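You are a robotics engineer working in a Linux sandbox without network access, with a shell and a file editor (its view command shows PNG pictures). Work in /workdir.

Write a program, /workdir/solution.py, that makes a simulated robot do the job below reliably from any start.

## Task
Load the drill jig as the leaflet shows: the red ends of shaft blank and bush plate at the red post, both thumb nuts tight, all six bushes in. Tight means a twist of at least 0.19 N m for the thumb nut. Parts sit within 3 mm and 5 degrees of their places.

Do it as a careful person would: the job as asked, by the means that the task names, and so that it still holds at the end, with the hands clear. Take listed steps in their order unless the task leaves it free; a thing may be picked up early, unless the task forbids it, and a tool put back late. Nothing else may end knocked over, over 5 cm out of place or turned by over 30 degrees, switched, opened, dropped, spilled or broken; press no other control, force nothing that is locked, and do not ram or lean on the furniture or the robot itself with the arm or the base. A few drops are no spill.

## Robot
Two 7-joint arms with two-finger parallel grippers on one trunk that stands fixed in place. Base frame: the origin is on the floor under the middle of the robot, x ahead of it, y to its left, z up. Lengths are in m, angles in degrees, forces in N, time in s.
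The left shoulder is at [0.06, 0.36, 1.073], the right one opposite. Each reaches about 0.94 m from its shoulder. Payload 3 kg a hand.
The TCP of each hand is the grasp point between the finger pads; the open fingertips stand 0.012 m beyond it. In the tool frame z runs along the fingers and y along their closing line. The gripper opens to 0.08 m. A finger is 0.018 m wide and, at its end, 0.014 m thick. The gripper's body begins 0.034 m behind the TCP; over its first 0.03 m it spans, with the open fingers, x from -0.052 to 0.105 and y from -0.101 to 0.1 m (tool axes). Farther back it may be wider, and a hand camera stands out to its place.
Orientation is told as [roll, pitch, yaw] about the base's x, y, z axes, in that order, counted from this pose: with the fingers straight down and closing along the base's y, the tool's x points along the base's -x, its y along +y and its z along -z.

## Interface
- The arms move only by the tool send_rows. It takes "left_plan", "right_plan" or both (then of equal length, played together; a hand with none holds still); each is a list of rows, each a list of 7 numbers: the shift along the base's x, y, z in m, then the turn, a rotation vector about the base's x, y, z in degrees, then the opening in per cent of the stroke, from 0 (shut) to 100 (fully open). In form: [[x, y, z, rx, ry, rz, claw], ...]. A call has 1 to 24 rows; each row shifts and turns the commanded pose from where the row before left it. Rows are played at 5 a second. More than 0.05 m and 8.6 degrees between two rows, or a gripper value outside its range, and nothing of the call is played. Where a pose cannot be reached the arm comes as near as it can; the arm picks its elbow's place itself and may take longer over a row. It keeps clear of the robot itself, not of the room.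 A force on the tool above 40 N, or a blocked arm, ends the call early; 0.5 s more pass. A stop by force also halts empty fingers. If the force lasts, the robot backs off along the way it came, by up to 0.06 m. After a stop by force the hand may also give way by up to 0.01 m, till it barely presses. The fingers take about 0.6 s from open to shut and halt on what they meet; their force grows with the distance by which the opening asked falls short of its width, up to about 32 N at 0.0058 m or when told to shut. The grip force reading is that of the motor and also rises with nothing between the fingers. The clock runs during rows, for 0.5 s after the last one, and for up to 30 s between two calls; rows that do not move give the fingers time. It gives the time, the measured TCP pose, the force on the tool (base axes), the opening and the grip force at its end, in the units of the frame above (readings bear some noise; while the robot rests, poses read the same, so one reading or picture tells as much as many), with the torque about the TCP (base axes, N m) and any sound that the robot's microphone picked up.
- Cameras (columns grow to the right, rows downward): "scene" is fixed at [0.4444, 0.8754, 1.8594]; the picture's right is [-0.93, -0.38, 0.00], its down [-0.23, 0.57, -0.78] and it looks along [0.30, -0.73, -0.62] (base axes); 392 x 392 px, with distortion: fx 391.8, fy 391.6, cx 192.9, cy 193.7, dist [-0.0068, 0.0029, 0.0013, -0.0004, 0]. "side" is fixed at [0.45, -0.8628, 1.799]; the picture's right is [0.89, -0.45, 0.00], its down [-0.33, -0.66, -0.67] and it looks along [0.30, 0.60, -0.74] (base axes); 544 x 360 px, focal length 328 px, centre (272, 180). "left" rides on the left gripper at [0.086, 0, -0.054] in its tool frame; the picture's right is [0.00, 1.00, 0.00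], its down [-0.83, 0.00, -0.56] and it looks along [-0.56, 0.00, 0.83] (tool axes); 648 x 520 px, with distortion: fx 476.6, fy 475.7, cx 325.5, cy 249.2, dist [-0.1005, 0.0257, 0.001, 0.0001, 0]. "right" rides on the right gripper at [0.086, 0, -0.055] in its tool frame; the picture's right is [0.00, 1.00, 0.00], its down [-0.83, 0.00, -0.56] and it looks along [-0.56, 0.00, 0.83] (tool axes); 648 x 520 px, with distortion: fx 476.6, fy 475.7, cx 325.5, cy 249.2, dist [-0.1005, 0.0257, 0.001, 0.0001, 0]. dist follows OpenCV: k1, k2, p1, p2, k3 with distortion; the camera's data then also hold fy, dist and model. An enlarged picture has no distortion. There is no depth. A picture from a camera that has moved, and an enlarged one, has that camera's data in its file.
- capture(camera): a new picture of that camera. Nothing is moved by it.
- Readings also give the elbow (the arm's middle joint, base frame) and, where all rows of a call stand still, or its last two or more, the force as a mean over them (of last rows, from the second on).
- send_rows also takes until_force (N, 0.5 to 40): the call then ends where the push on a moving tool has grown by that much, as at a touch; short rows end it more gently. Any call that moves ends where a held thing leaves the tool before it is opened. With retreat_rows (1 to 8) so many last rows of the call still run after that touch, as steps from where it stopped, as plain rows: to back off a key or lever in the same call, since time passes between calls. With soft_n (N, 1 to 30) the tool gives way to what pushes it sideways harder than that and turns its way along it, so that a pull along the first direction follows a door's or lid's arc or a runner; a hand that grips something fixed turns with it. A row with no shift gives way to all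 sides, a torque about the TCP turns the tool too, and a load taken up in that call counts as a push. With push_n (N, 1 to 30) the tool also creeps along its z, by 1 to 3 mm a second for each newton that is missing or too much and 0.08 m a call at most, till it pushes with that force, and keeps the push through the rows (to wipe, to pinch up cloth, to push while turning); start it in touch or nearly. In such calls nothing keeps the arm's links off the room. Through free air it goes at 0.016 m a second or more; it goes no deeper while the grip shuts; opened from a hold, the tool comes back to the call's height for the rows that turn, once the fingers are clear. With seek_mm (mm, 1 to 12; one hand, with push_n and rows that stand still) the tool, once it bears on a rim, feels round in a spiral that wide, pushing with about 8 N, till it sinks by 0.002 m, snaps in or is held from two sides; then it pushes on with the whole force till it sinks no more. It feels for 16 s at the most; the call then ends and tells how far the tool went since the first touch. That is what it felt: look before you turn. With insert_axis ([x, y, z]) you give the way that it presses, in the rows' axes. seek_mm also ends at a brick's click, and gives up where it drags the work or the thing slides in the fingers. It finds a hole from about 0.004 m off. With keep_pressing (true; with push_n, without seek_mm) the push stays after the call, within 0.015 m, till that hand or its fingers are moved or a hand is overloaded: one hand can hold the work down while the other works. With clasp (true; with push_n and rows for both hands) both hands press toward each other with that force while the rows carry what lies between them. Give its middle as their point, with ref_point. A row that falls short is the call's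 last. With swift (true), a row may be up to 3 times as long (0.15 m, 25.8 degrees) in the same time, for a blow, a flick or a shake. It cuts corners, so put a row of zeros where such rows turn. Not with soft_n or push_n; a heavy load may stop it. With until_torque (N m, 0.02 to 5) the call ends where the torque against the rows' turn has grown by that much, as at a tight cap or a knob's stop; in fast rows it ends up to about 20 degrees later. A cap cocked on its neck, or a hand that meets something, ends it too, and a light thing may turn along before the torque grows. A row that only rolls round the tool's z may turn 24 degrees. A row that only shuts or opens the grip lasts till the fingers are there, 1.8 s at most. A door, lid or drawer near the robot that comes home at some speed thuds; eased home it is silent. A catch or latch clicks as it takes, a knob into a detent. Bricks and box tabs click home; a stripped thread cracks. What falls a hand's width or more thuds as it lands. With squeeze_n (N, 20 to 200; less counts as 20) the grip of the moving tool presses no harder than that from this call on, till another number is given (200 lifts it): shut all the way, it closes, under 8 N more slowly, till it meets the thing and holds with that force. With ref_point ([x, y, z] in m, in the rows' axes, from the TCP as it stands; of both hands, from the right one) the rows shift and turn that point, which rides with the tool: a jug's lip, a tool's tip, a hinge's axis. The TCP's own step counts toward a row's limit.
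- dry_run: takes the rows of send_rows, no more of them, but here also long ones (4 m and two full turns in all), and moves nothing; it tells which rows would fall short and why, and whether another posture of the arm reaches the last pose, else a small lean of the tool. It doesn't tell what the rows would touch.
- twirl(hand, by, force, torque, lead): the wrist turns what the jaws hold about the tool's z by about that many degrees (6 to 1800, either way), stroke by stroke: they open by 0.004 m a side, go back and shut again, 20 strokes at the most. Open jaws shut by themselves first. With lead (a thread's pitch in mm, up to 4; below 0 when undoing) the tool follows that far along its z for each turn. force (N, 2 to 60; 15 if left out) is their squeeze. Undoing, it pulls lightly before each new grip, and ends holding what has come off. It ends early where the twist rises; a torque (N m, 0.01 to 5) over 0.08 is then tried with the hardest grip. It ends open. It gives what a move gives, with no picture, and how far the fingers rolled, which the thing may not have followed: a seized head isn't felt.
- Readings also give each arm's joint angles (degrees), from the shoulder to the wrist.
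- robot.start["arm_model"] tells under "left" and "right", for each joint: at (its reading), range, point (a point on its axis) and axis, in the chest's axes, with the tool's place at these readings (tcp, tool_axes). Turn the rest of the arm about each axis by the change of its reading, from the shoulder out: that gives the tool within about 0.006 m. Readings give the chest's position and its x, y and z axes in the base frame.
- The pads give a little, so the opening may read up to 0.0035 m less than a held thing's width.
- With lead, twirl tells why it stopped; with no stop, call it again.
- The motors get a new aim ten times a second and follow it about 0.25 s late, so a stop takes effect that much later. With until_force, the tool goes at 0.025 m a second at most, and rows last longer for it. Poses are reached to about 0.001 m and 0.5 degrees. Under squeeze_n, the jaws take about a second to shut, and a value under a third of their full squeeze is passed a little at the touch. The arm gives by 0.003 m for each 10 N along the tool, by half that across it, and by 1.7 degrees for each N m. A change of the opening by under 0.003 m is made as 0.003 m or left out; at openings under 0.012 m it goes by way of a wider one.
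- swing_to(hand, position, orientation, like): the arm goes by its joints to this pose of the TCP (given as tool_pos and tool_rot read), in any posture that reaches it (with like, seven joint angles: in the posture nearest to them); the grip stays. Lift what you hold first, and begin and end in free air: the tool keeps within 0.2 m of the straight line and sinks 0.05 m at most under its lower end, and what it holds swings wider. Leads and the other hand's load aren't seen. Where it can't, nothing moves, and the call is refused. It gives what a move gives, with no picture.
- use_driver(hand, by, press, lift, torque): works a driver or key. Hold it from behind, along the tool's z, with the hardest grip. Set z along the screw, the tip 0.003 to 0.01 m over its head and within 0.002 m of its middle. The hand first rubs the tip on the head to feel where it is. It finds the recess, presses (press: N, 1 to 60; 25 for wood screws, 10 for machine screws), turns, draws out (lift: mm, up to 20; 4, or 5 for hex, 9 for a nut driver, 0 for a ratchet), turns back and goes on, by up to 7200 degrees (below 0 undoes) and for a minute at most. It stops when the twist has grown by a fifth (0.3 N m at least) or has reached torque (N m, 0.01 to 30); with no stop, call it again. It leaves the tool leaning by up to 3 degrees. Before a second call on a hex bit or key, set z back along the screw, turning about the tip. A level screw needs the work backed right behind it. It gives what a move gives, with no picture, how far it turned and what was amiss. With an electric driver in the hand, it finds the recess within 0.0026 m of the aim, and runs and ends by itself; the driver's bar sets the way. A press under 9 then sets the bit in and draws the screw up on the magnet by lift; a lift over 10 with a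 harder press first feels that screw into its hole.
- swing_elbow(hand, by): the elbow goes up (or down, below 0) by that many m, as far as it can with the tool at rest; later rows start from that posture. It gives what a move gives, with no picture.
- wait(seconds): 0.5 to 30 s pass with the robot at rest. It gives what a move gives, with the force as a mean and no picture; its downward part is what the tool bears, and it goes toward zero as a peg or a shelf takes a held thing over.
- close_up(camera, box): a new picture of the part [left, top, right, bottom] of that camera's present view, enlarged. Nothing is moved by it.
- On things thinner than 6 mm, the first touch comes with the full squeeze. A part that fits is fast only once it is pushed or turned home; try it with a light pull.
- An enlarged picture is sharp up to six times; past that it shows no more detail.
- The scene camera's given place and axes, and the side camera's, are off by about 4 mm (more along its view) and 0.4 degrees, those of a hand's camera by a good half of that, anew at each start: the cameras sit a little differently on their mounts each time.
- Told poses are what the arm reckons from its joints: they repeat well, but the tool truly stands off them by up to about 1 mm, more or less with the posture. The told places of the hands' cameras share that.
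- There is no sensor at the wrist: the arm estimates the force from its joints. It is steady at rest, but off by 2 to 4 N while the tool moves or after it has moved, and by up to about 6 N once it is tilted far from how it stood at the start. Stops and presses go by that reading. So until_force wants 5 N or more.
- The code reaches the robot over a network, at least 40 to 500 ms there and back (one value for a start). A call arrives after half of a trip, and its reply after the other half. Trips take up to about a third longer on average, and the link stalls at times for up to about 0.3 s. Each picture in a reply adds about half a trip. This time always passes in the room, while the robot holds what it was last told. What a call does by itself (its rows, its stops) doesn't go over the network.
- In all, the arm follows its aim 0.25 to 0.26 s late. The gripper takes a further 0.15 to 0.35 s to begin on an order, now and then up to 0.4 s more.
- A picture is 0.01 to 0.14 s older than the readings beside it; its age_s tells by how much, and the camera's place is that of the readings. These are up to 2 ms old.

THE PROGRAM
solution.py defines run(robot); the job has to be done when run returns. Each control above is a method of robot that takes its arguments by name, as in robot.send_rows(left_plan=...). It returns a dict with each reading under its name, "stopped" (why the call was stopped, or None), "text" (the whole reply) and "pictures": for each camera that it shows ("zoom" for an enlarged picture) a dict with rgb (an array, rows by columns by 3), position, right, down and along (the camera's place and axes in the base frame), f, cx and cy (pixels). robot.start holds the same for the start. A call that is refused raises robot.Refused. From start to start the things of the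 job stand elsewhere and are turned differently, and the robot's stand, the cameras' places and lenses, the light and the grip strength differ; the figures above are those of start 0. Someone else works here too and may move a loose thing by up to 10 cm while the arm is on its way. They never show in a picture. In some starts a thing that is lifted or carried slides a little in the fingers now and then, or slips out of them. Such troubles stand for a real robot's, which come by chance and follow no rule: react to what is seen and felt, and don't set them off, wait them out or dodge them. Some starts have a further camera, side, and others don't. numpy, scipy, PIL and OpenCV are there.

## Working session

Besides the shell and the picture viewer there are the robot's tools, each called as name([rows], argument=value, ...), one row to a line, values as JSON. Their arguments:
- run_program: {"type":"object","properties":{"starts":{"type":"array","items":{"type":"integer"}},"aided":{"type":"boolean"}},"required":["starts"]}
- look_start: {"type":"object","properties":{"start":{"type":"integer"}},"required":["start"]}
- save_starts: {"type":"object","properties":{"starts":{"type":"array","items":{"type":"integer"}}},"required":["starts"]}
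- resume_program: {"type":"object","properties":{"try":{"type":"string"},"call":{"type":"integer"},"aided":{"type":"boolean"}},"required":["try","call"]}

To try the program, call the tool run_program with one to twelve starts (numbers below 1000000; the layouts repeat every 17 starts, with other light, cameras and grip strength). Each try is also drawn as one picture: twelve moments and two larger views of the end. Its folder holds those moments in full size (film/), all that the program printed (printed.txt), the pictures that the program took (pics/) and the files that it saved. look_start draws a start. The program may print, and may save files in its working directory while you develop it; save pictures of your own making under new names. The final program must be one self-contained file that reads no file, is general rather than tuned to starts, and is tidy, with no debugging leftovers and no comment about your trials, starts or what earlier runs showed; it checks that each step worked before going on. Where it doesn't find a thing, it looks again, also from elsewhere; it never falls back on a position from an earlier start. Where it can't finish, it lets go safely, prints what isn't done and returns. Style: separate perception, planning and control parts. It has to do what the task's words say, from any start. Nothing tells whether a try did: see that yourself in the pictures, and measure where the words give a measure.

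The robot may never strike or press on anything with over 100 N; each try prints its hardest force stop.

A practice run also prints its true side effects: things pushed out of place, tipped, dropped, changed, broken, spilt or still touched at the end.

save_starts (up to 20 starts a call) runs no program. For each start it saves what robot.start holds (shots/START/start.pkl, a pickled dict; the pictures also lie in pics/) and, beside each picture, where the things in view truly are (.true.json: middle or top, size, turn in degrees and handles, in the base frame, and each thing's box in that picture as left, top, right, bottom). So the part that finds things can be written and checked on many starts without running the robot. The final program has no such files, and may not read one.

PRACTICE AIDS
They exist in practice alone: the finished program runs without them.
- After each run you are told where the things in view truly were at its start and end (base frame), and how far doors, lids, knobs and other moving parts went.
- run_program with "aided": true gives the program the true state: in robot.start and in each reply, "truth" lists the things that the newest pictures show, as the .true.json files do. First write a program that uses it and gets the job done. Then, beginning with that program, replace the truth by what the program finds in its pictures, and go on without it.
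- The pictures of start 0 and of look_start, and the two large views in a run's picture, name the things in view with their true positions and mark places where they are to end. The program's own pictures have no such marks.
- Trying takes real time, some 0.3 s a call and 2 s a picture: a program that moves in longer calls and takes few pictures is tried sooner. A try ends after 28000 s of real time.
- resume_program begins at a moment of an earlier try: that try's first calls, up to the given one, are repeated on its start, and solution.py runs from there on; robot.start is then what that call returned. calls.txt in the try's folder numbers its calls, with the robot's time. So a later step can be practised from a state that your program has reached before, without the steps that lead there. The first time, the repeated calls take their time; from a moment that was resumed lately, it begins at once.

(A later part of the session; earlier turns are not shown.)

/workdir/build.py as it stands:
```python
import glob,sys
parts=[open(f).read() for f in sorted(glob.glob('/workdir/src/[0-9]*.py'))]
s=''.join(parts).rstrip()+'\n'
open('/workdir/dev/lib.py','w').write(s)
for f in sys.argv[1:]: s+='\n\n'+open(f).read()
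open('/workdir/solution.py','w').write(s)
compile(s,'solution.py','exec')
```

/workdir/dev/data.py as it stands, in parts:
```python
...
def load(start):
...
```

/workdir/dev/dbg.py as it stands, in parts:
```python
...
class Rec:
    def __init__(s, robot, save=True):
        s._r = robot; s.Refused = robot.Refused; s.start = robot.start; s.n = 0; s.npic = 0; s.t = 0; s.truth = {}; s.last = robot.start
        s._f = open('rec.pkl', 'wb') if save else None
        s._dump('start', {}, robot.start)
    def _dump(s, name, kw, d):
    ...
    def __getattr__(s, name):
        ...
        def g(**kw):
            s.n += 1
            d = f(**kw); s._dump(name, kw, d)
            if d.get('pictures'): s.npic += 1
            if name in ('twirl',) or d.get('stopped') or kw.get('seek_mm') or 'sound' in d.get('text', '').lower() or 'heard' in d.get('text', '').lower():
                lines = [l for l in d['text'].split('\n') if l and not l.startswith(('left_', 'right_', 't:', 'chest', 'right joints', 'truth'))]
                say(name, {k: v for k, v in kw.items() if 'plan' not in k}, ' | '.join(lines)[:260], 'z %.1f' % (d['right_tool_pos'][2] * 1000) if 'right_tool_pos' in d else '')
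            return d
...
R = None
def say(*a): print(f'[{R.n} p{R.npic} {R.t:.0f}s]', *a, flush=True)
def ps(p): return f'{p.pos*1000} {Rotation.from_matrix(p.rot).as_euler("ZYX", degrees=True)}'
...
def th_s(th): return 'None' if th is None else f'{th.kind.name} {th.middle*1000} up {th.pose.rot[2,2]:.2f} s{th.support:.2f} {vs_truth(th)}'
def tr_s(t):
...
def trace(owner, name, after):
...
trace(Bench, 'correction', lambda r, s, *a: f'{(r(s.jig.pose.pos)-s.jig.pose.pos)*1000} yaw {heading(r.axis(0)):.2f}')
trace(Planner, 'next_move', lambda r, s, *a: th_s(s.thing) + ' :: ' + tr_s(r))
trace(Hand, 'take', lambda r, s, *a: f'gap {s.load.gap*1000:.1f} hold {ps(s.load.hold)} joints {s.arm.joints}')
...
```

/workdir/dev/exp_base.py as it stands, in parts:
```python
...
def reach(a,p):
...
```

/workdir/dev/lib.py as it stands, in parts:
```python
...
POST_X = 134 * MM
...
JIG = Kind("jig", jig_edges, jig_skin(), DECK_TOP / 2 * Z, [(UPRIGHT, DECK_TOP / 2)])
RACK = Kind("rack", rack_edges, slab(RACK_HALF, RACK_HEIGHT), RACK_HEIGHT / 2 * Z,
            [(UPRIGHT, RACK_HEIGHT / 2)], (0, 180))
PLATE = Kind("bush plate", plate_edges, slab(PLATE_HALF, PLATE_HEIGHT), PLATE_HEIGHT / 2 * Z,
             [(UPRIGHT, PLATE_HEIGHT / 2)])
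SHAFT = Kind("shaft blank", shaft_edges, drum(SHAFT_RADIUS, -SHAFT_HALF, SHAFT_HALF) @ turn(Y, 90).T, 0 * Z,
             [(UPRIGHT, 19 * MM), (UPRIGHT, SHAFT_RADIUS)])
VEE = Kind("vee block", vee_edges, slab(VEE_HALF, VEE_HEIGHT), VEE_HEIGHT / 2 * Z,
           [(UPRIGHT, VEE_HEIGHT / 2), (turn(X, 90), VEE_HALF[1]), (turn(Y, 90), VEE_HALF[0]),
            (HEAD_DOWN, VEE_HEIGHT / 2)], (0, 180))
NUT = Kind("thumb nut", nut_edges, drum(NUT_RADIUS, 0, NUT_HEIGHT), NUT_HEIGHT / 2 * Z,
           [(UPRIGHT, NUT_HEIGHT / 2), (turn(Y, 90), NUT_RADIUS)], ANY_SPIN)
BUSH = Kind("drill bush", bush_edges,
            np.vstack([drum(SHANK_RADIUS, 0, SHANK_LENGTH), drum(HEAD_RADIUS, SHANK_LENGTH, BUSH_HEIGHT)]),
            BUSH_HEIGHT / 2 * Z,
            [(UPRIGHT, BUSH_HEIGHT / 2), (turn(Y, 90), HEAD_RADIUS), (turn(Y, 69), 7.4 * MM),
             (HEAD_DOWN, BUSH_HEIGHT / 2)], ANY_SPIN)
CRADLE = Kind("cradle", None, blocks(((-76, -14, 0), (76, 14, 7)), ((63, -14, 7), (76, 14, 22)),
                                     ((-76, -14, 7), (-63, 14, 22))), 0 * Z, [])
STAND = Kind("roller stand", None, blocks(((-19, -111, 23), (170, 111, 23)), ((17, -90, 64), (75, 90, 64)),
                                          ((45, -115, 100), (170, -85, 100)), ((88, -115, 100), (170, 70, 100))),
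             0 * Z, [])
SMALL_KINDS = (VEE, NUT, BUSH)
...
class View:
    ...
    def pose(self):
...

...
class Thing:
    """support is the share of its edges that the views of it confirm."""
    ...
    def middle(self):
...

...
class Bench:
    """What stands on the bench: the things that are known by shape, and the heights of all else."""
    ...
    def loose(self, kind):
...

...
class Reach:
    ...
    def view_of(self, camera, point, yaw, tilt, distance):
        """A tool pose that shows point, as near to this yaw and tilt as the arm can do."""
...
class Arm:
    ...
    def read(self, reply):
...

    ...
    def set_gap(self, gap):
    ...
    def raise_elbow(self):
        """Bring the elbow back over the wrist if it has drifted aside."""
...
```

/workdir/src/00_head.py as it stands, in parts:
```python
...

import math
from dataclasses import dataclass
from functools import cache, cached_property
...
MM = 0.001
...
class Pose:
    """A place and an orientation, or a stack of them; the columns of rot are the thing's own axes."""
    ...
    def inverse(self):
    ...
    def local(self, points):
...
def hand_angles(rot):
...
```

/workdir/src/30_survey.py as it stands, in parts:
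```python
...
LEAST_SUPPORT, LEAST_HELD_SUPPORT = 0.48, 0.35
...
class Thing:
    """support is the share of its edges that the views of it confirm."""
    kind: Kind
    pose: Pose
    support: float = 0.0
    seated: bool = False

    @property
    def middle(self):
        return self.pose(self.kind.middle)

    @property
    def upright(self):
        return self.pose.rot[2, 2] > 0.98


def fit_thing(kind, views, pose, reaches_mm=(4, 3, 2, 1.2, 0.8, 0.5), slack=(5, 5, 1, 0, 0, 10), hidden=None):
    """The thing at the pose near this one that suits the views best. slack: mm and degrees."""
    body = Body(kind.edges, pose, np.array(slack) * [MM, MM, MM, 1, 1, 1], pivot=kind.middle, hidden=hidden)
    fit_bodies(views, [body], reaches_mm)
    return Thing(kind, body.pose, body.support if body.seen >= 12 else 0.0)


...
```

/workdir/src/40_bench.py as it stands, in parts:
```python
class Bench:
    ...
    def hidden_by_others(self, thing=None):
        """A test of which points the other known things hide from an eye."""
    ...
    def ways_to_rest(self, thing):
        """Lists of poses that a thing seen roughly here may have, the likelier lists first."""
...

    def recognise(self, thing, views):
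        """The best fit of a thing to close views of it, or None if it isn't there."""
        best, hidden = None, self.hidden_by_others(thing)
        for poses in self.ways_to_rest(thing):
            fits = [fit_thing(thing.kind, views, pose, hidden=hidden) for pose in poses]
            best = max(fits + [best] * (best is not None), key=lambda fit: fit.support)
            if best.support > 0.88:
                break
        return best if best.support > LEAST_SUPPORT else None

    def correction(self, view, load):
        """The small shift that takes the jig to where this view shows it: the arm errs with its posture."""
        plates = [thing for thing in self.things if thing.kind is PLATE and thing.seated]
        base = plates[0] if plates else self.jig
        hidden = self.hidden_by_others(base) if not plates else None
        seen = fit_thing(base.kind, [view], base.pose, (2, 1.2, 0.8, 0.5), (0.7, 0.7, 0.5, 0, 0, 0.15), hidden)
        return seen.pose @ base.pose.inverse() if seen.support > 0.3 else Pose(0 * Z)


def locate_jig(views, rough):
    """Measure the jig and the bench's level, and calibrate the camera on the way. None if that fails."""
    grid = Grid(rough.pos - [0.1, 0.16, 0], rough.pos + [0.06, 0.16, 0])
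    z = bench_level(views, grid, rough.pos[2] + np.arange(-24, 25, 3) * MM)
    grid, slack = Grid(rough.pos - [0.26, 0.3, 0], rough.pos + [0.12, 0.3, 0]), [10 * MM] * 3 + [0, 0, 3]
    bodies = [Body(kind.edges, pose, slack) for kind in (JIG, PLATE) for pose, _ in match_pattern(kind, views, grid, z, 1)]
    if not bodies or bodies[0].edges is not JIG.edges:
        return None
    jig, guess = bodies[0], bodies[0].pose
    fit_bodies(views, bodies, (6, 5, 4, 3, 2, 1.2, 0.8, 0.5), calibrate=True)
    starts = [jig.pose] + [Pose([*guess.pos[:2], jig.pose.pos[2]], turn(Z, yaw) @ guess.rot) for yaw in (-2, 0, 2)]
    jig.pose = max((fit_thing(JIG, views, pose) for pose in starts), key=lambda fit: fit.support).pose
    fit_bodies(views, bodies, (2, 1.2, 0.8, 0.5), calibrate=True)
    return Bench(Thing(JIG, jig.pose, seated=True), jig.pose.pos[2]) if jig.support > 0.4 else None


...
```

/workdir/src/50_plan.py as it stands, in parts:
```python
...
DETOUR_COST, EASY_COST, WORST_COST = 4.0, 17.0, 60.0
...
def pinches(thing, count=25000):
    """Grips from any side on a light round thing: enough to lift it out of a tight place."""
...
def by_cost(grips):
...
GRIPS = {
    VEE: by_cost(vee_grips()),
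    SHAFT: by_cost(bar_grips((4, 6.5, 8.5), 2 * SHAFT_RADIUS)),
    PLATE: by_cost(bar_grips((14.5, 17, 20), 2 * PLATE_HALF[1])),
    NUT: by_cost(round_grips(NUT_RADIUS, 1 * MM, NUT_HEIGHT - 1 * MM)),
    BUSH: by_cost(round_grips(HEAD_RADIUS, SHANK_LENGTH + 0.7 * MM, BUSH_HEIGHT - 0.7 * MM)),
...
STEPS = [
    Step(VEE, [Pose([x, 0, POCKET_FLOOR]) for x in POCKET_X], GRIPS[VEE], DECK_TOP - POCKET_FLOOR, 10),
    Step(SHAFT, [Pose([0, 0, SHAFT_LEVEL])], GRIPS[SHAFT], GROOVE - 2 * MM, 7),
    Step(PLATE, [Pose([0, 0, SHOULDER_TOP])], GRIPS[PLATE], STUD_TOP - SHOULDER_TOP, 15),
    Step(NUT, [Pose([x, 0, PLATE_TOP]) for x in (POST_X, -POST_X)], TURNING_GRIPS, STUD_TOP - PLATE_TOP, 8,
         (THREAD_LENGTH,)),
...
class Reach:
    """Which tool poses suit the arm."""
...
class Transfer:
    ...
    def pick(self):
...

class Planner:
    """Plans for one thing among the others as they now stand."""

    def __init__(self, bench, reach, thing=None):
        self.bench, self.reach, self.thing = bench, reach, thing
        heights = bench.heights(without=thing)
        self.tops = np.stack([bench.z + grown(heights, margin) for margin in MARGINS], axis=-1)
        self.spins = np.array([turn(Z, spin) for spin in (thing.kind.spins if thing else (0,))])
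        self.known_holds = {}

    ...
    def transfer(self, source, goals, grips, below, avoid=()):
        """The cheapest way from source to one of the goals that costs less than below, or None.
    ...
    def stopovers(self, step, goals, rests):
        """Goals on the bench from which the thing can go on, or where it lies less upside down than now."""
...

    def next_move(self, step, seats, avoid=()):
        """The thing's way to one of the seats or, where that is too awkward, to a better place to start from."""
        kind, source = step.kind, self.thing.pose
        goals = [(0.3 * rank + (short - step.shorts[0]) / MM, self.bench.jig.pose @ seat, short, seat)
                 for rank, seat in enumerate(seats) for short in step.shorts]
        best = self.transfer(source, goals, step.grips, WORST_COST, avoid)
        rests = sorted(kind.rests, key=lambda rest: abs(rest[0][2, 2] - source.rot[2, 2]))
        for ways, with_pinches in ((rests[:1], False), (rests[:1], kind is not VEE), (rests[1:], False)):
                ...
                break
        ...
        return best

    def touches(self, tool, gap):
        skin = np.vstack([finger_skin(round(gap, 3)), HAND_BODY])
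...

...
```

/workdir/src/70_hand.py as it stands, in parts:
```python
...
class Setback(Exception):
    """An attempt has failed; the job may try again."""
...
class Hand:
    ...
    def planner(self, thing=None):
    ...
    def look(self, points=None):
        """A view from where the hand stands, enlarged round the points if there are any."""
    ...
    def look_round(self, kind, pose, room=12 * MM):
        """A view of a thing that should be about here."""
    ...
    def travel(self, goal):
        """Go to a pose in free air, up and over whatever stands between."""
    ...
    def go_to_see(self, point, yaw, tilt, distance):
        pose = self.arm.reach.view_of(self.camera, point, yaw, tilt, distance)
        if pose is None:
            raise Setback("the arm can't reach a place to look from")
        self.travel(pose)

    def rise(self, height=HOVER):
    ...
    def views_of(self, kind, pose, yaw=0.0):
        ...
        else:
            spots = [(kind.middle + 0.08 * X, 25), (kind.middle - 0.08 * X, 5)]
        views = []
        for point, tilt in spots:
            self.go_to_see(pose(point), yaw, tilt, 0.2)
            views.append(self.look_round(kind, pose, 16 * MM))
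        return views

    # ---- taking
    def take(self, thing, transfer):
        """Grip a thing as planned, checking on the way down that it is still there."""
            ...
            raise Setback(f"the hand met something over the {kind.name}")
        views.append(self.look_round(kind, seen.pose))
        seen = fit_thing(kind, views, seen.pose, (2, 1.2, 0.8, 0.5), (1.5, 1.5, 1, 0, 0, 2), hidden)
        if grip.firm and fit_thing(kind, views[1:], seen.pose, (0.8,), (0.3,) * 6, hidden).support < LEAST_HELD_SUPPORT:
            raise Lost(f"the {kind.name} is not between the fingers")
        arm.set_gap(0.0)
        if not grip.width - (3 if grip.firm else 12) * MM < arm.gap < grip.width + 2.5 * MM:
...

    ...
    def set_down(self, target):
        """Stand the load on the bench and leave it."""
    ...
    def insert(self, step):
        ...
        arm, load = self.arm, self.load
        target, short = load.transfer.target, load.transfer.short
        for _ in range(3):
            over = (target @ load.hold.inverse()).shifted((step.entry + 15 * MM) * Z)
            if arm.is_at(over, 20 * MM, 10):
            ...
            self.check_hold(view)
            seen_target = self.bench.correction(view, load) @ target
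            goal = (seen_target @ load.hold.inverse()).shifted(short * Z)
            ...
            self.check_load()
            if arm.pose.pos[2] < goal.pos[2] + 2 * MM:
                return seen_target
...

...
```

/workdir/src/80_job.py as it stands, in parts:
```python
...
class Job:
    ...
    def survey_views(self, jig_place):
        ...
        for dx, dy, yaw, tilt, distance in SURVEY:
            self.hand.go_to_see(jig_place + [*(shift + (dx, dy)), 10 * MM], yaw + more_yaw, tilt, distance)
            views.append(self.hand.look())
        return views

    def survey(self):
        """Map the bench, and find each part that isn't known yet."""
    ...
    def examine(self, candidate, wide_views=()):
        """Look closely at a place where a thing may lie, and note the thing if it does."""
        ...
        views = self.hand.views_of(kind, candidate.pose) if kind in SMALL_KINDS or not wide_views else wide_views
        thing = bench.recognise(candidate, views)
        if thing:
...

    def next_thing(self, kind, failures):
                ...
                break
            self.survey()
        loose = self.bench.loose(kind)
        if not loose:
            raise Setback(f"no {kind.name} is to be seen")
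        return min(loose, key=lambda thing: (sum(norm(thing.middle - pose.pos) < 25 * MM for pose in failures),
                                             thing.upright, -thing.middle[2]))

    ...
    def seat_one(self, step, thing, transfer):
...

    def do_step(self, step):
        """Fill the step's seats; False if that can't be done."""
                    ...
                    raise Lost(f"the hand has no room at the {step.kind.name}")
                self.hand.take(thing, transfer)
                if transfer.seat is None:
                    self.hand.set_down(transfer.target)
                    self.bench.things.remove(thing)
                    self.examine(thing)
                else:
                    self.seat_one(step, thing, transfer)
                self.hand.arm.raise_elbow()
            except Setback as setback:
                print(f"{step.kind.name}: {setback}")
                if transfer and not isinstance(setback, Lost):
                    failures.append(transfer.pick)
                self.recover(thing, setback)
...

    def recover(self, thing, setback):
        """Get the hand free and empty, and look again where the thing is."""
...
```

```bash
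cd /workdir && cat > dev/ed.py <<'E'
def sub(f,a,b):
    f='/workdir/src/'+f; s=open(f).read(); assert s.count(a)==1,(f,s.count(a),a); open(f,'w').write(s.replace(a,b))
def between(f,a,b,new):
    f='/workdir/src/'+f; s=open(f).read(); assert s.count(a)==1,(f,s.count(a),a); i=s.index(a); j=s.index(b,i+1) if b else len(s); open(f,'w').write(s[:i]+new+s[j:])
E
cd dev && python3 - <<'E'
from ed import *
sub('00_head.py','import math\n','import copy\nimport math\n')
between('50_plan.py','    def next_move(self','    def touches(','''    def goals_at(self, step, seats):
        return [(0.3 * rank + (short - step.shorts[0]) / MM, self.bench.jig.pose @ seat, short, seat)
                for rank, seat in enumerate(seats) for short in step.shorts]

    def way_in(self, step, seats, avoid=()):
        """The thing's way straight to one of the seats, or None."""
        return self.transfer(self.thing.pose, self.goals_at(step, seats), step.grips, WORST_COST, avoid)

    def way_out(self, step, seats, below=WORST_COST, avoid=()):
        """A small thing's way to a better place to start from, or None."""
        kind, source, best = step.kind, self.thing.pose, None
        goals = self.goals_at(step, seats)[:6]
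        rests = sorted(kind.rests, key=lambda rest: abs(rest[0][2, 2] - source.rot[2, 2]))
        tries = [(rests[:1], False)] + [(rests[:1], True)] * (kind is not VEE) + [(rests[1:], False)] * (not self.thing.upright)
        for ways, with_pinches in tries:
            grips = by_cost(pinches(self.thing)) if with_pinches else GRIPS[kind]
            best = self.transfer(source, self.stopovers(step, goals, ways), grips, below, avoid) or best
            below = best.cost if best else below
            if below < EASY_COST - DETOUR_COST:
                break
        return best

    def next_move(self, step, seats, avoid=()):
        """The thing's way to one of the seats or, where that is too awkward, by way of a free spot."""
        direct = self.way_in(step, seats, avoid)
        if step.kind not in SMALL_KINDS or cost_of(direct) < EASY_COST:
            return direct
        return self.way_out(step, seats, cost_of(direct) - DETOUR_COST * bool(direct), avoid) or direct

    def early_move(self, step):
        """A way out that the thing should take now, as the loaded jig would hem it in; or None."""
        done, later = STEPS[:STEPS.index(step)], copy.copy(self.bench)
        later.things = [thing for thing in later.things if all(thing.kind is not other.kind for other in done)]
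        later.things += [Thing(other.kind, later.jig.pose @ seat) for other in done for seat in other.seats]
        cost = cost_of(Planner(later, self.reach, self.thing).next_move(step, step.seats))
        return self.way_out(step, step.seats, cost - DETOUR_COST) if cost > EASY_COST else None

''')
sub('50_plan.py','''class Planner:
''','''def cost_of(transfer):
    return transfer.cost if transfer else WORST_COST


class Planner:
''')
E
cat > p2.py <<'E'
from util import *; import sys,time,pickle
KINDS={k.name:k for k in (JIG,RACK,PLATE,SHAFT,VEE,NUT,BUSH,CRADLE,STAND)}
def bench(s):
    d=pickle.load(open(f'/workdir/dev/bench{s}.pkl','rb'))
    b=Bench(Thing(JIG,Pose(*d['jig']),1,seated=True),d['z']); b.clutter=d['clutter']; b.area=d['area']
    b.things+=[Thing(KINDS[n],Pose(p,r),1) for n,p,r in d['things']]
    return b
R=Reach(np.array([.06,-.36,1.073]))
def desc(t):
    if t is None: return 'NONE'
    return 'c%.1f g%.1f sw%.0f seat %s room%.0f sh%.0f pick %s place %s'%(t.cost,t.grip.cost,t.grip.sweep*1000,t.seat and round(t.seat.pos[0]*1000),t.room*1000,t.short*1000,np.round(hand_angles(t.pick.rot))[:2],np.round(hand_angles((t.target@t.grip.tool).rot))[:2])
def run(s):
    b=bench(s); J=b.jig.pose
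    def say(tag,th,t,t0): print(f'{s-17} {tag} {th.kind.name:11s} at {np.round((th.middle-J.pos)*1000)[:2]} up {th.pose.rot[2,2]:.1f} {desc(t)} {time.time()-t0:.0f}s',flush=True)
    for step in STEPS[3:]:
        for th in b.loose(step.kind):
            t0=time.time(); t=Planner(b,R,th).early_move(step)
            if t: say('EARLY',th,t,t0); th.pose=t.target
    for step in STEPS:
        seats=list(step.seats)
        for th in sorted(b.loose(step.kind),key=lambda t:(t.upright,abs(J.local(t.middle)[1])+max(abs(J.local(t.middle)[0])-.15,0) if t.kind is not BUSH else -t.middle[2])):
            for k in range(3):
                t0=time.time(); t=Planner(b,R,th).next_move(step,seats)
                if t is None or t.cost>float(sys.argv[1]) or k or t.seat is None: say('',th,t,t0)
                if t is None: break
                th.pose=t.target
                if t.seat: th.seated=True; seats.remove(t.seat); break
if __name__=='__main__':
    for s in map(int,sys.argv[2:]): run(s+17)
E
cd .. && python3 build.py && cd dev && (python3 p2.py 13 0 1 2 3 4 5 6 7 > a.txt & python3 p2.py 13 8 9 10 11 12 13 14 15 16 > b.txt; wait) ; cat a.txt b.txt
```

```text
0  drill bush  at [ 75. 127.] up 1.0 c12.6 g6.1 sw2 seat None room4 sh0 pick [178.   2.] place [178.   2.] 12s
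0  drill bush  at [-92. 126.] up 1.0 c0.5 g0.2 sw0 seat 72 room4 sh0 pick [0. 0.] place [-10.   0.] 0s
1 EARLY drill bush  at [-32. 174.] up 0.4 c17.2 g9.7 sw3 seat None room4 sh0 pick [-89.  -3.] place [137.  -3.] 41s
3 EARLY drill bush  at [ 30. 175.] up 0.0 c42.7 g5.3 sw0 seat None room4 sh0 pick [-155.   10.] place [ 2. 10.] 46s
3  vee block   at [61. 12.] up 1.0 c21.9 g10.7 sw0 seat 54 room2 sh0 pick [ 64. -15.] place [  0. -15.] 0s
3  drill bush  at [  30. -214.] up 0.0 c13.6 g5.5 sw0 seat -75 room4 sh4 pick [-120.   38.] place [ 20. -52.] 1s
3  drill bush  at [ 24. 246.] up 0.0 c20.7 g6.8 sw1 seat None room4 sh0 pick [15.  5.] place [139.   5.] 21s
3  drill bush  at [-94. 128.] up 0.0 c12.6 g5.5 sw0 seat -21 room4 sh4 pick [120.  38.] place [ 10. -52.] 1s
4 EARLY drill bush  at [-49. 168.] up 0.4 c13.6 g7.5 sw0 seat None room4 sh0 pick [102.  -1.] place [107.  -1.] 41s
4  vee block   at [  74. -137.] up 1.0 c22.5 g7.4 sw0 seat 54 room2 sh0 pick [38. -5.] place [-0. -5.] 0s
4  drill bush  at [-80. 274.] up 0.0 c12.5 g3.9 sw0 seat None room4 sh0 pick [91. 21.] place [150.   0.] 19s
4  drill bush  at [-92. 128.] up 0.4 c7.5 g3.1 sw0 seat -75 room4 sh4 pick [-30. -31.] place [-40.  38.] 2s
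5  drill bush  at [ 47. 321.] up 1.0 c12.6 g4.8 sw0 seat None room4 sh0 pick [164.   6.] place [114.   6.] 12s
5  drill bush  at [-22. 310.] up 1.0 c1.2 g0.2 sw0 seat -48 room4 sh0 pick [110.   0.] place [90.  0.] 0s
6  vee block   at [ 75. -72.] up 1.0 c13.1 g10.4 sw0 seat 54 room4 sh0 pick [-11. -20.] place [ 90. -20.] 0s
8 EARLY drill bush  at [ 10. 172.] up 1.0 c12.7 g5.9 sw4 seat None room4 sh0 pick [38.  0.] place [88.  0.] 24s
11  drill bush  at [ 73. 325.] up 1.0 c15.9 g4.7 sw0 seat 33 room4 sh0 pick [170.  12.] place [-80.  12.] 1s
12  drill bush  at [  8. 233.] up 1.0 c4.9 g4.1 sw0 seat None room4 sh0 pick [34. -0.] place [34. -0.] 6s
12  drill bush  at [-94. 128.] up 1.0 c0.8 g0.2 sw0 seat -21 room4 sh0 pick [130.   0.] place [100.   0.] 0s
13 EARLY drill bush  at [ 18. 203.] up 0.4 c10.0 g4.2 sw0 seat None room4 sh0 pick [1. 1.] place [-90.   1.] 33s
13  drill bush  at [ 38. 340.] up 1.0 c36.6 g7.0 sw0 seat 33 room4 sh0 pick [-130.   52.] place [-60.  52.] 13s
14 EARLY drill bush  at [-89. 165.] up 0.0 c12.2 g5.1 sw0 seat None room4 sh0 pick [93.  0.] place [90. 21.] 40s
14  drill bush  at [  0. 175.] up 0.0 c32.2 g11.9 sw2 seat None room4 sh0 pick [110.  37.] place [140.  37.] 22s
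14  drill bush  at [-94. 128.] up 0.0 c11.7 g5.5 sw0 seat -75 room4 sh4 pick [120.  38.] place [ 50. -52.] 1s
15  drill bush  at [ 39. 333.] up 1.0 c25.8 g4.7 sw1 seat None room4 sh0 pick [155.   3.] place [95.  3.] 12s
15  drill bush  at [-24. 310.] up 1.0 c0.5 g0.2 sw0 seat 72 room4 sh0 pick [50.  0.] place [60.  0.] 0s
16  drill bush  at [ 33. 321.] up 1.0 c11.5 g3.9 sw0 seat None room4 sh0 pick [-140.   38.] place [180.  38.] 2s
16  drill bush  at [-96. 128.] up 1.0 c0.2 g0.2 sw0 seat -75 room4 sh0 pick [-40.   0.] place [-40.   0.] 0s
```

```bash
cd /workdir/dev && python3 - <<'E'
from ed import *
sub('30_survey.py','''    """support is the share of its edges that the views of it confirm."""
    kind: Kind
    pose: Pose
    support: float = 0.0
    seated: bool = False
''','''    """support is the share of its edges that the views of it confirm; nan if they show too little to tell."""
    kind: Kind
    pose: Pose
    support: float = math.nan
    seated: bool = False
''')
sub('30_survey.py',"body.support if body.seen >= 12 else 0.0)","body.support if body.seen >= 12 else math.nan)")
between('40_bench.py','    def recognise(self','def locate_jig','''    def recognise(self, thing, views):
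        """The best fit of a thing to close views of it, or None if it isn't there."""
        fits, hidden = [], self.hidden_by_others(thing)
        for poses in self.ways_to_rest(thing):
            fits += [fit_thing(thing.kind, views, pose, hidden=hidden) for pose in poses]
            if any(fit.support > 0.88 for fit in fits):
                break
        return max((fit for fit in fits if fit.support > LEAST_SUPPORT), key=lambda fit: fit.support, default=None)

    def correction(self, view):
        """The small shift that takes the jig to where this view shows it: the arm errs with its posture."""
        plates = [thing for thing in self.things if thing.kind is PLATE and thing.seated]
        base = plates[0] if plates else self.jig
        hidden = self.hidden_by_others(base) if not plates else None
        seen = fit_thing(base.kind, [view], base.pose, (2, 1.2, 0.8, 0.5), (0.7, 0.7, 0.5, 0, 0, 0.15), hidden)
        return seen.pose @ base.pose.inverse() if seen.support > 0.3 else Pose(0 * Z)

    def distance_to_jig(self, thing):
        x, y, _ = abs(self.jig.pose.local(thing.middle))
        return math.hypot(max(x - POST_X, 0), y)


''')
sub('70_hand.py','correction(view, load)','correction(view)')
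between('70_hand.py','''        views.append(self.look_round(kind, seen.pose))
        seen = fit''','        arm.set_gap(0.0)','''        views.append(self.look_round(kind, seen.pose))
        seen = fit_thing(kind, views, seen.pose, (2, 1.2, 0.8, 0.5), (1.5, 1.5, 1, 0, 0, 2), hidden)
''')
sub('70_hand.py','''        target, short = load.transfer.target, load.transfer.short
''','''        target, short = load.transfer.target, load.transfer.short
        near_enough = min(3 * MM, (step.entry - short) / 2)
''')
sub('70_hand.py','if arm.pose.pos[2] < goal.pos[2] + 2 * MM:','if arm.pose.pos[2] < goal.pos[2] + near_enough:')
sub('70_hand.py','''        pose = self.arm.reach.view_of(self.camera, point, yaw, tilt, distance)
        if pose is None:
            raise Setback("the arm can't reach a place to look from")
        self.travel(pose)
''','''        """Bring the camera to bear on a point; False if that is out of reach."""
        pose = self.arm.reach.view_of(self.camera, point, yaw, tilt, distance)
        if pose:
            self.travel(pose)
        return bool(pose)
''')
sub('70_hand.py','''        views = []
        for point, tilt in spots:
            self.go_to_see(pose(point), yaw, tilt, 0.2)
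            views.append(self.look_round(kind, pose, 16 * MM))
        return views
''','''        return [self.look_round(kind, pose, 16 * MM) for point, tilt in spots if self.go_to_see(pose(point), yaw, tilt, 0.2)]
''')
sub('80_job.py','''            self.hand.go_to_see(jig_place + [*(shift + (dx, dy)), 10 * MM], yaw + more_yaw, tilt, distance)
            views.append(self.hand.look())
''','''            if self.hand.go_to_see(jig_place + [*(shift + (dx, dy)), 10 * MM], yaw + more_yaw, tilt, distance):
                views.append(self.hand.look())
''')
sub('80_job.py','thing = bench.recognise(candidate, views)','thing = views and bench.recognise(candidate, views)')
sub('80_job.py','thing.upright, -thing.middle[2]))','thing.upright, self.bench.distance_to_jig(thing) * (kind is not BUSH), -thing.middle[2]))')
sub('80_job.py','''                self.hand.take(thing, transfer)
                if transfer.seat is None:
                    self.hand.set_down(transfer.target)
                    self.bench.things.remove(thing)
                    self.examine(thing)
                else:
                    self.seat_one(step, thing, transfer)
                self.hand.arm.raise_elbow()
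            except Setback as setback:
                print(f"{step.kind.name}: {setback}")
                if transfer and not isinstance(setback, Lost):
''','''                self.carry_out(step, thing, transfer)
            except Setback as setback:
                print(f"{step.kind.name}: {setback}")
                if transfer:
''')
sub('80_job.py','''    def do_step(self, step):''','''    def carry_out(self, step, thing, transfer):
        self.hand.take(thing, transfer)
        if transfer.seat is None:
            self.hand.set_down(transfer.target)
            self.bench.things.remove(thing)
            self.examine(thing)
        else:
            self.seat_one(step, thing, transfer)
        self.hand.arm.raise_elbow()

    def clear_tight_places(self):
        """Move aside, while the jig is still low, the nuts and bushes that the loaded jig would hem in."""
        for step in STEPS:
            for thing in self.bench.loose(step.kind) * (step.kind in (NUT, BUSH)):
                transfer = self.hand.planner(thing).early_move(step)
                try:
                    if transfer:
                        self.carry_out(step, thing, transfer)
                except Setback as setback:
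                    print(f"{step.kind.name}: {setback}")
                    self.recover(thing, setback)

    def do_step(self, step):''')
sub('80_job.py','''            self.survey()
            for step''','''            self.survey()
            self.clear_tight_places()
            for step''')
s=open('dbg.py').read()
s=s.replace('''def say(*a): print(f'[{R.n} p{R.npic} {R.t:.0f}s]', *a, flush=True)''','''import builtins
def say(*a): builtins.print(f'[{R.n} p{R.npic} {R.t:.0f}s]', *a, flush=True, file=R.out)
def print(*a): say('##', *a); builtins.print(f'[{R.n} p{R.npic}]', *a)''')
s=s.replace("        s._dump('start'","        s.out = open('trace.txt', 'w') if save else None\n        s._dump('start'")
s=s.replace("' | '.join(lines)[:260]","' | '.join(lines).replace('the commanded pose now lies on the row\\'s line, as far along as the tool got','').replace('the commanded pose is now the measured one','').replace('the force on the tool changed by as much as was asked','FORCE').replace('(right hand)','')[:200]")
s=s.replace("trace(Planner, 'next_move', lambda r, s, *a: th_s(s.thing) + ' :: ' + tr_s(r))","trace(Job, 'next_thing', lambda r, s, *a: '')\n_co = Job.carry_out\ndef co(s, step, thing, t): say('PLAN', th_s(thing) + ' :: ' + tr_s(t)); return _co(s, step, thing, t)\nJob.carry_out = co")
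open('dbg.py','w').write(s)
E
cd .. && python3 build.py dev/dbg.py
```

```text
(no output)
```

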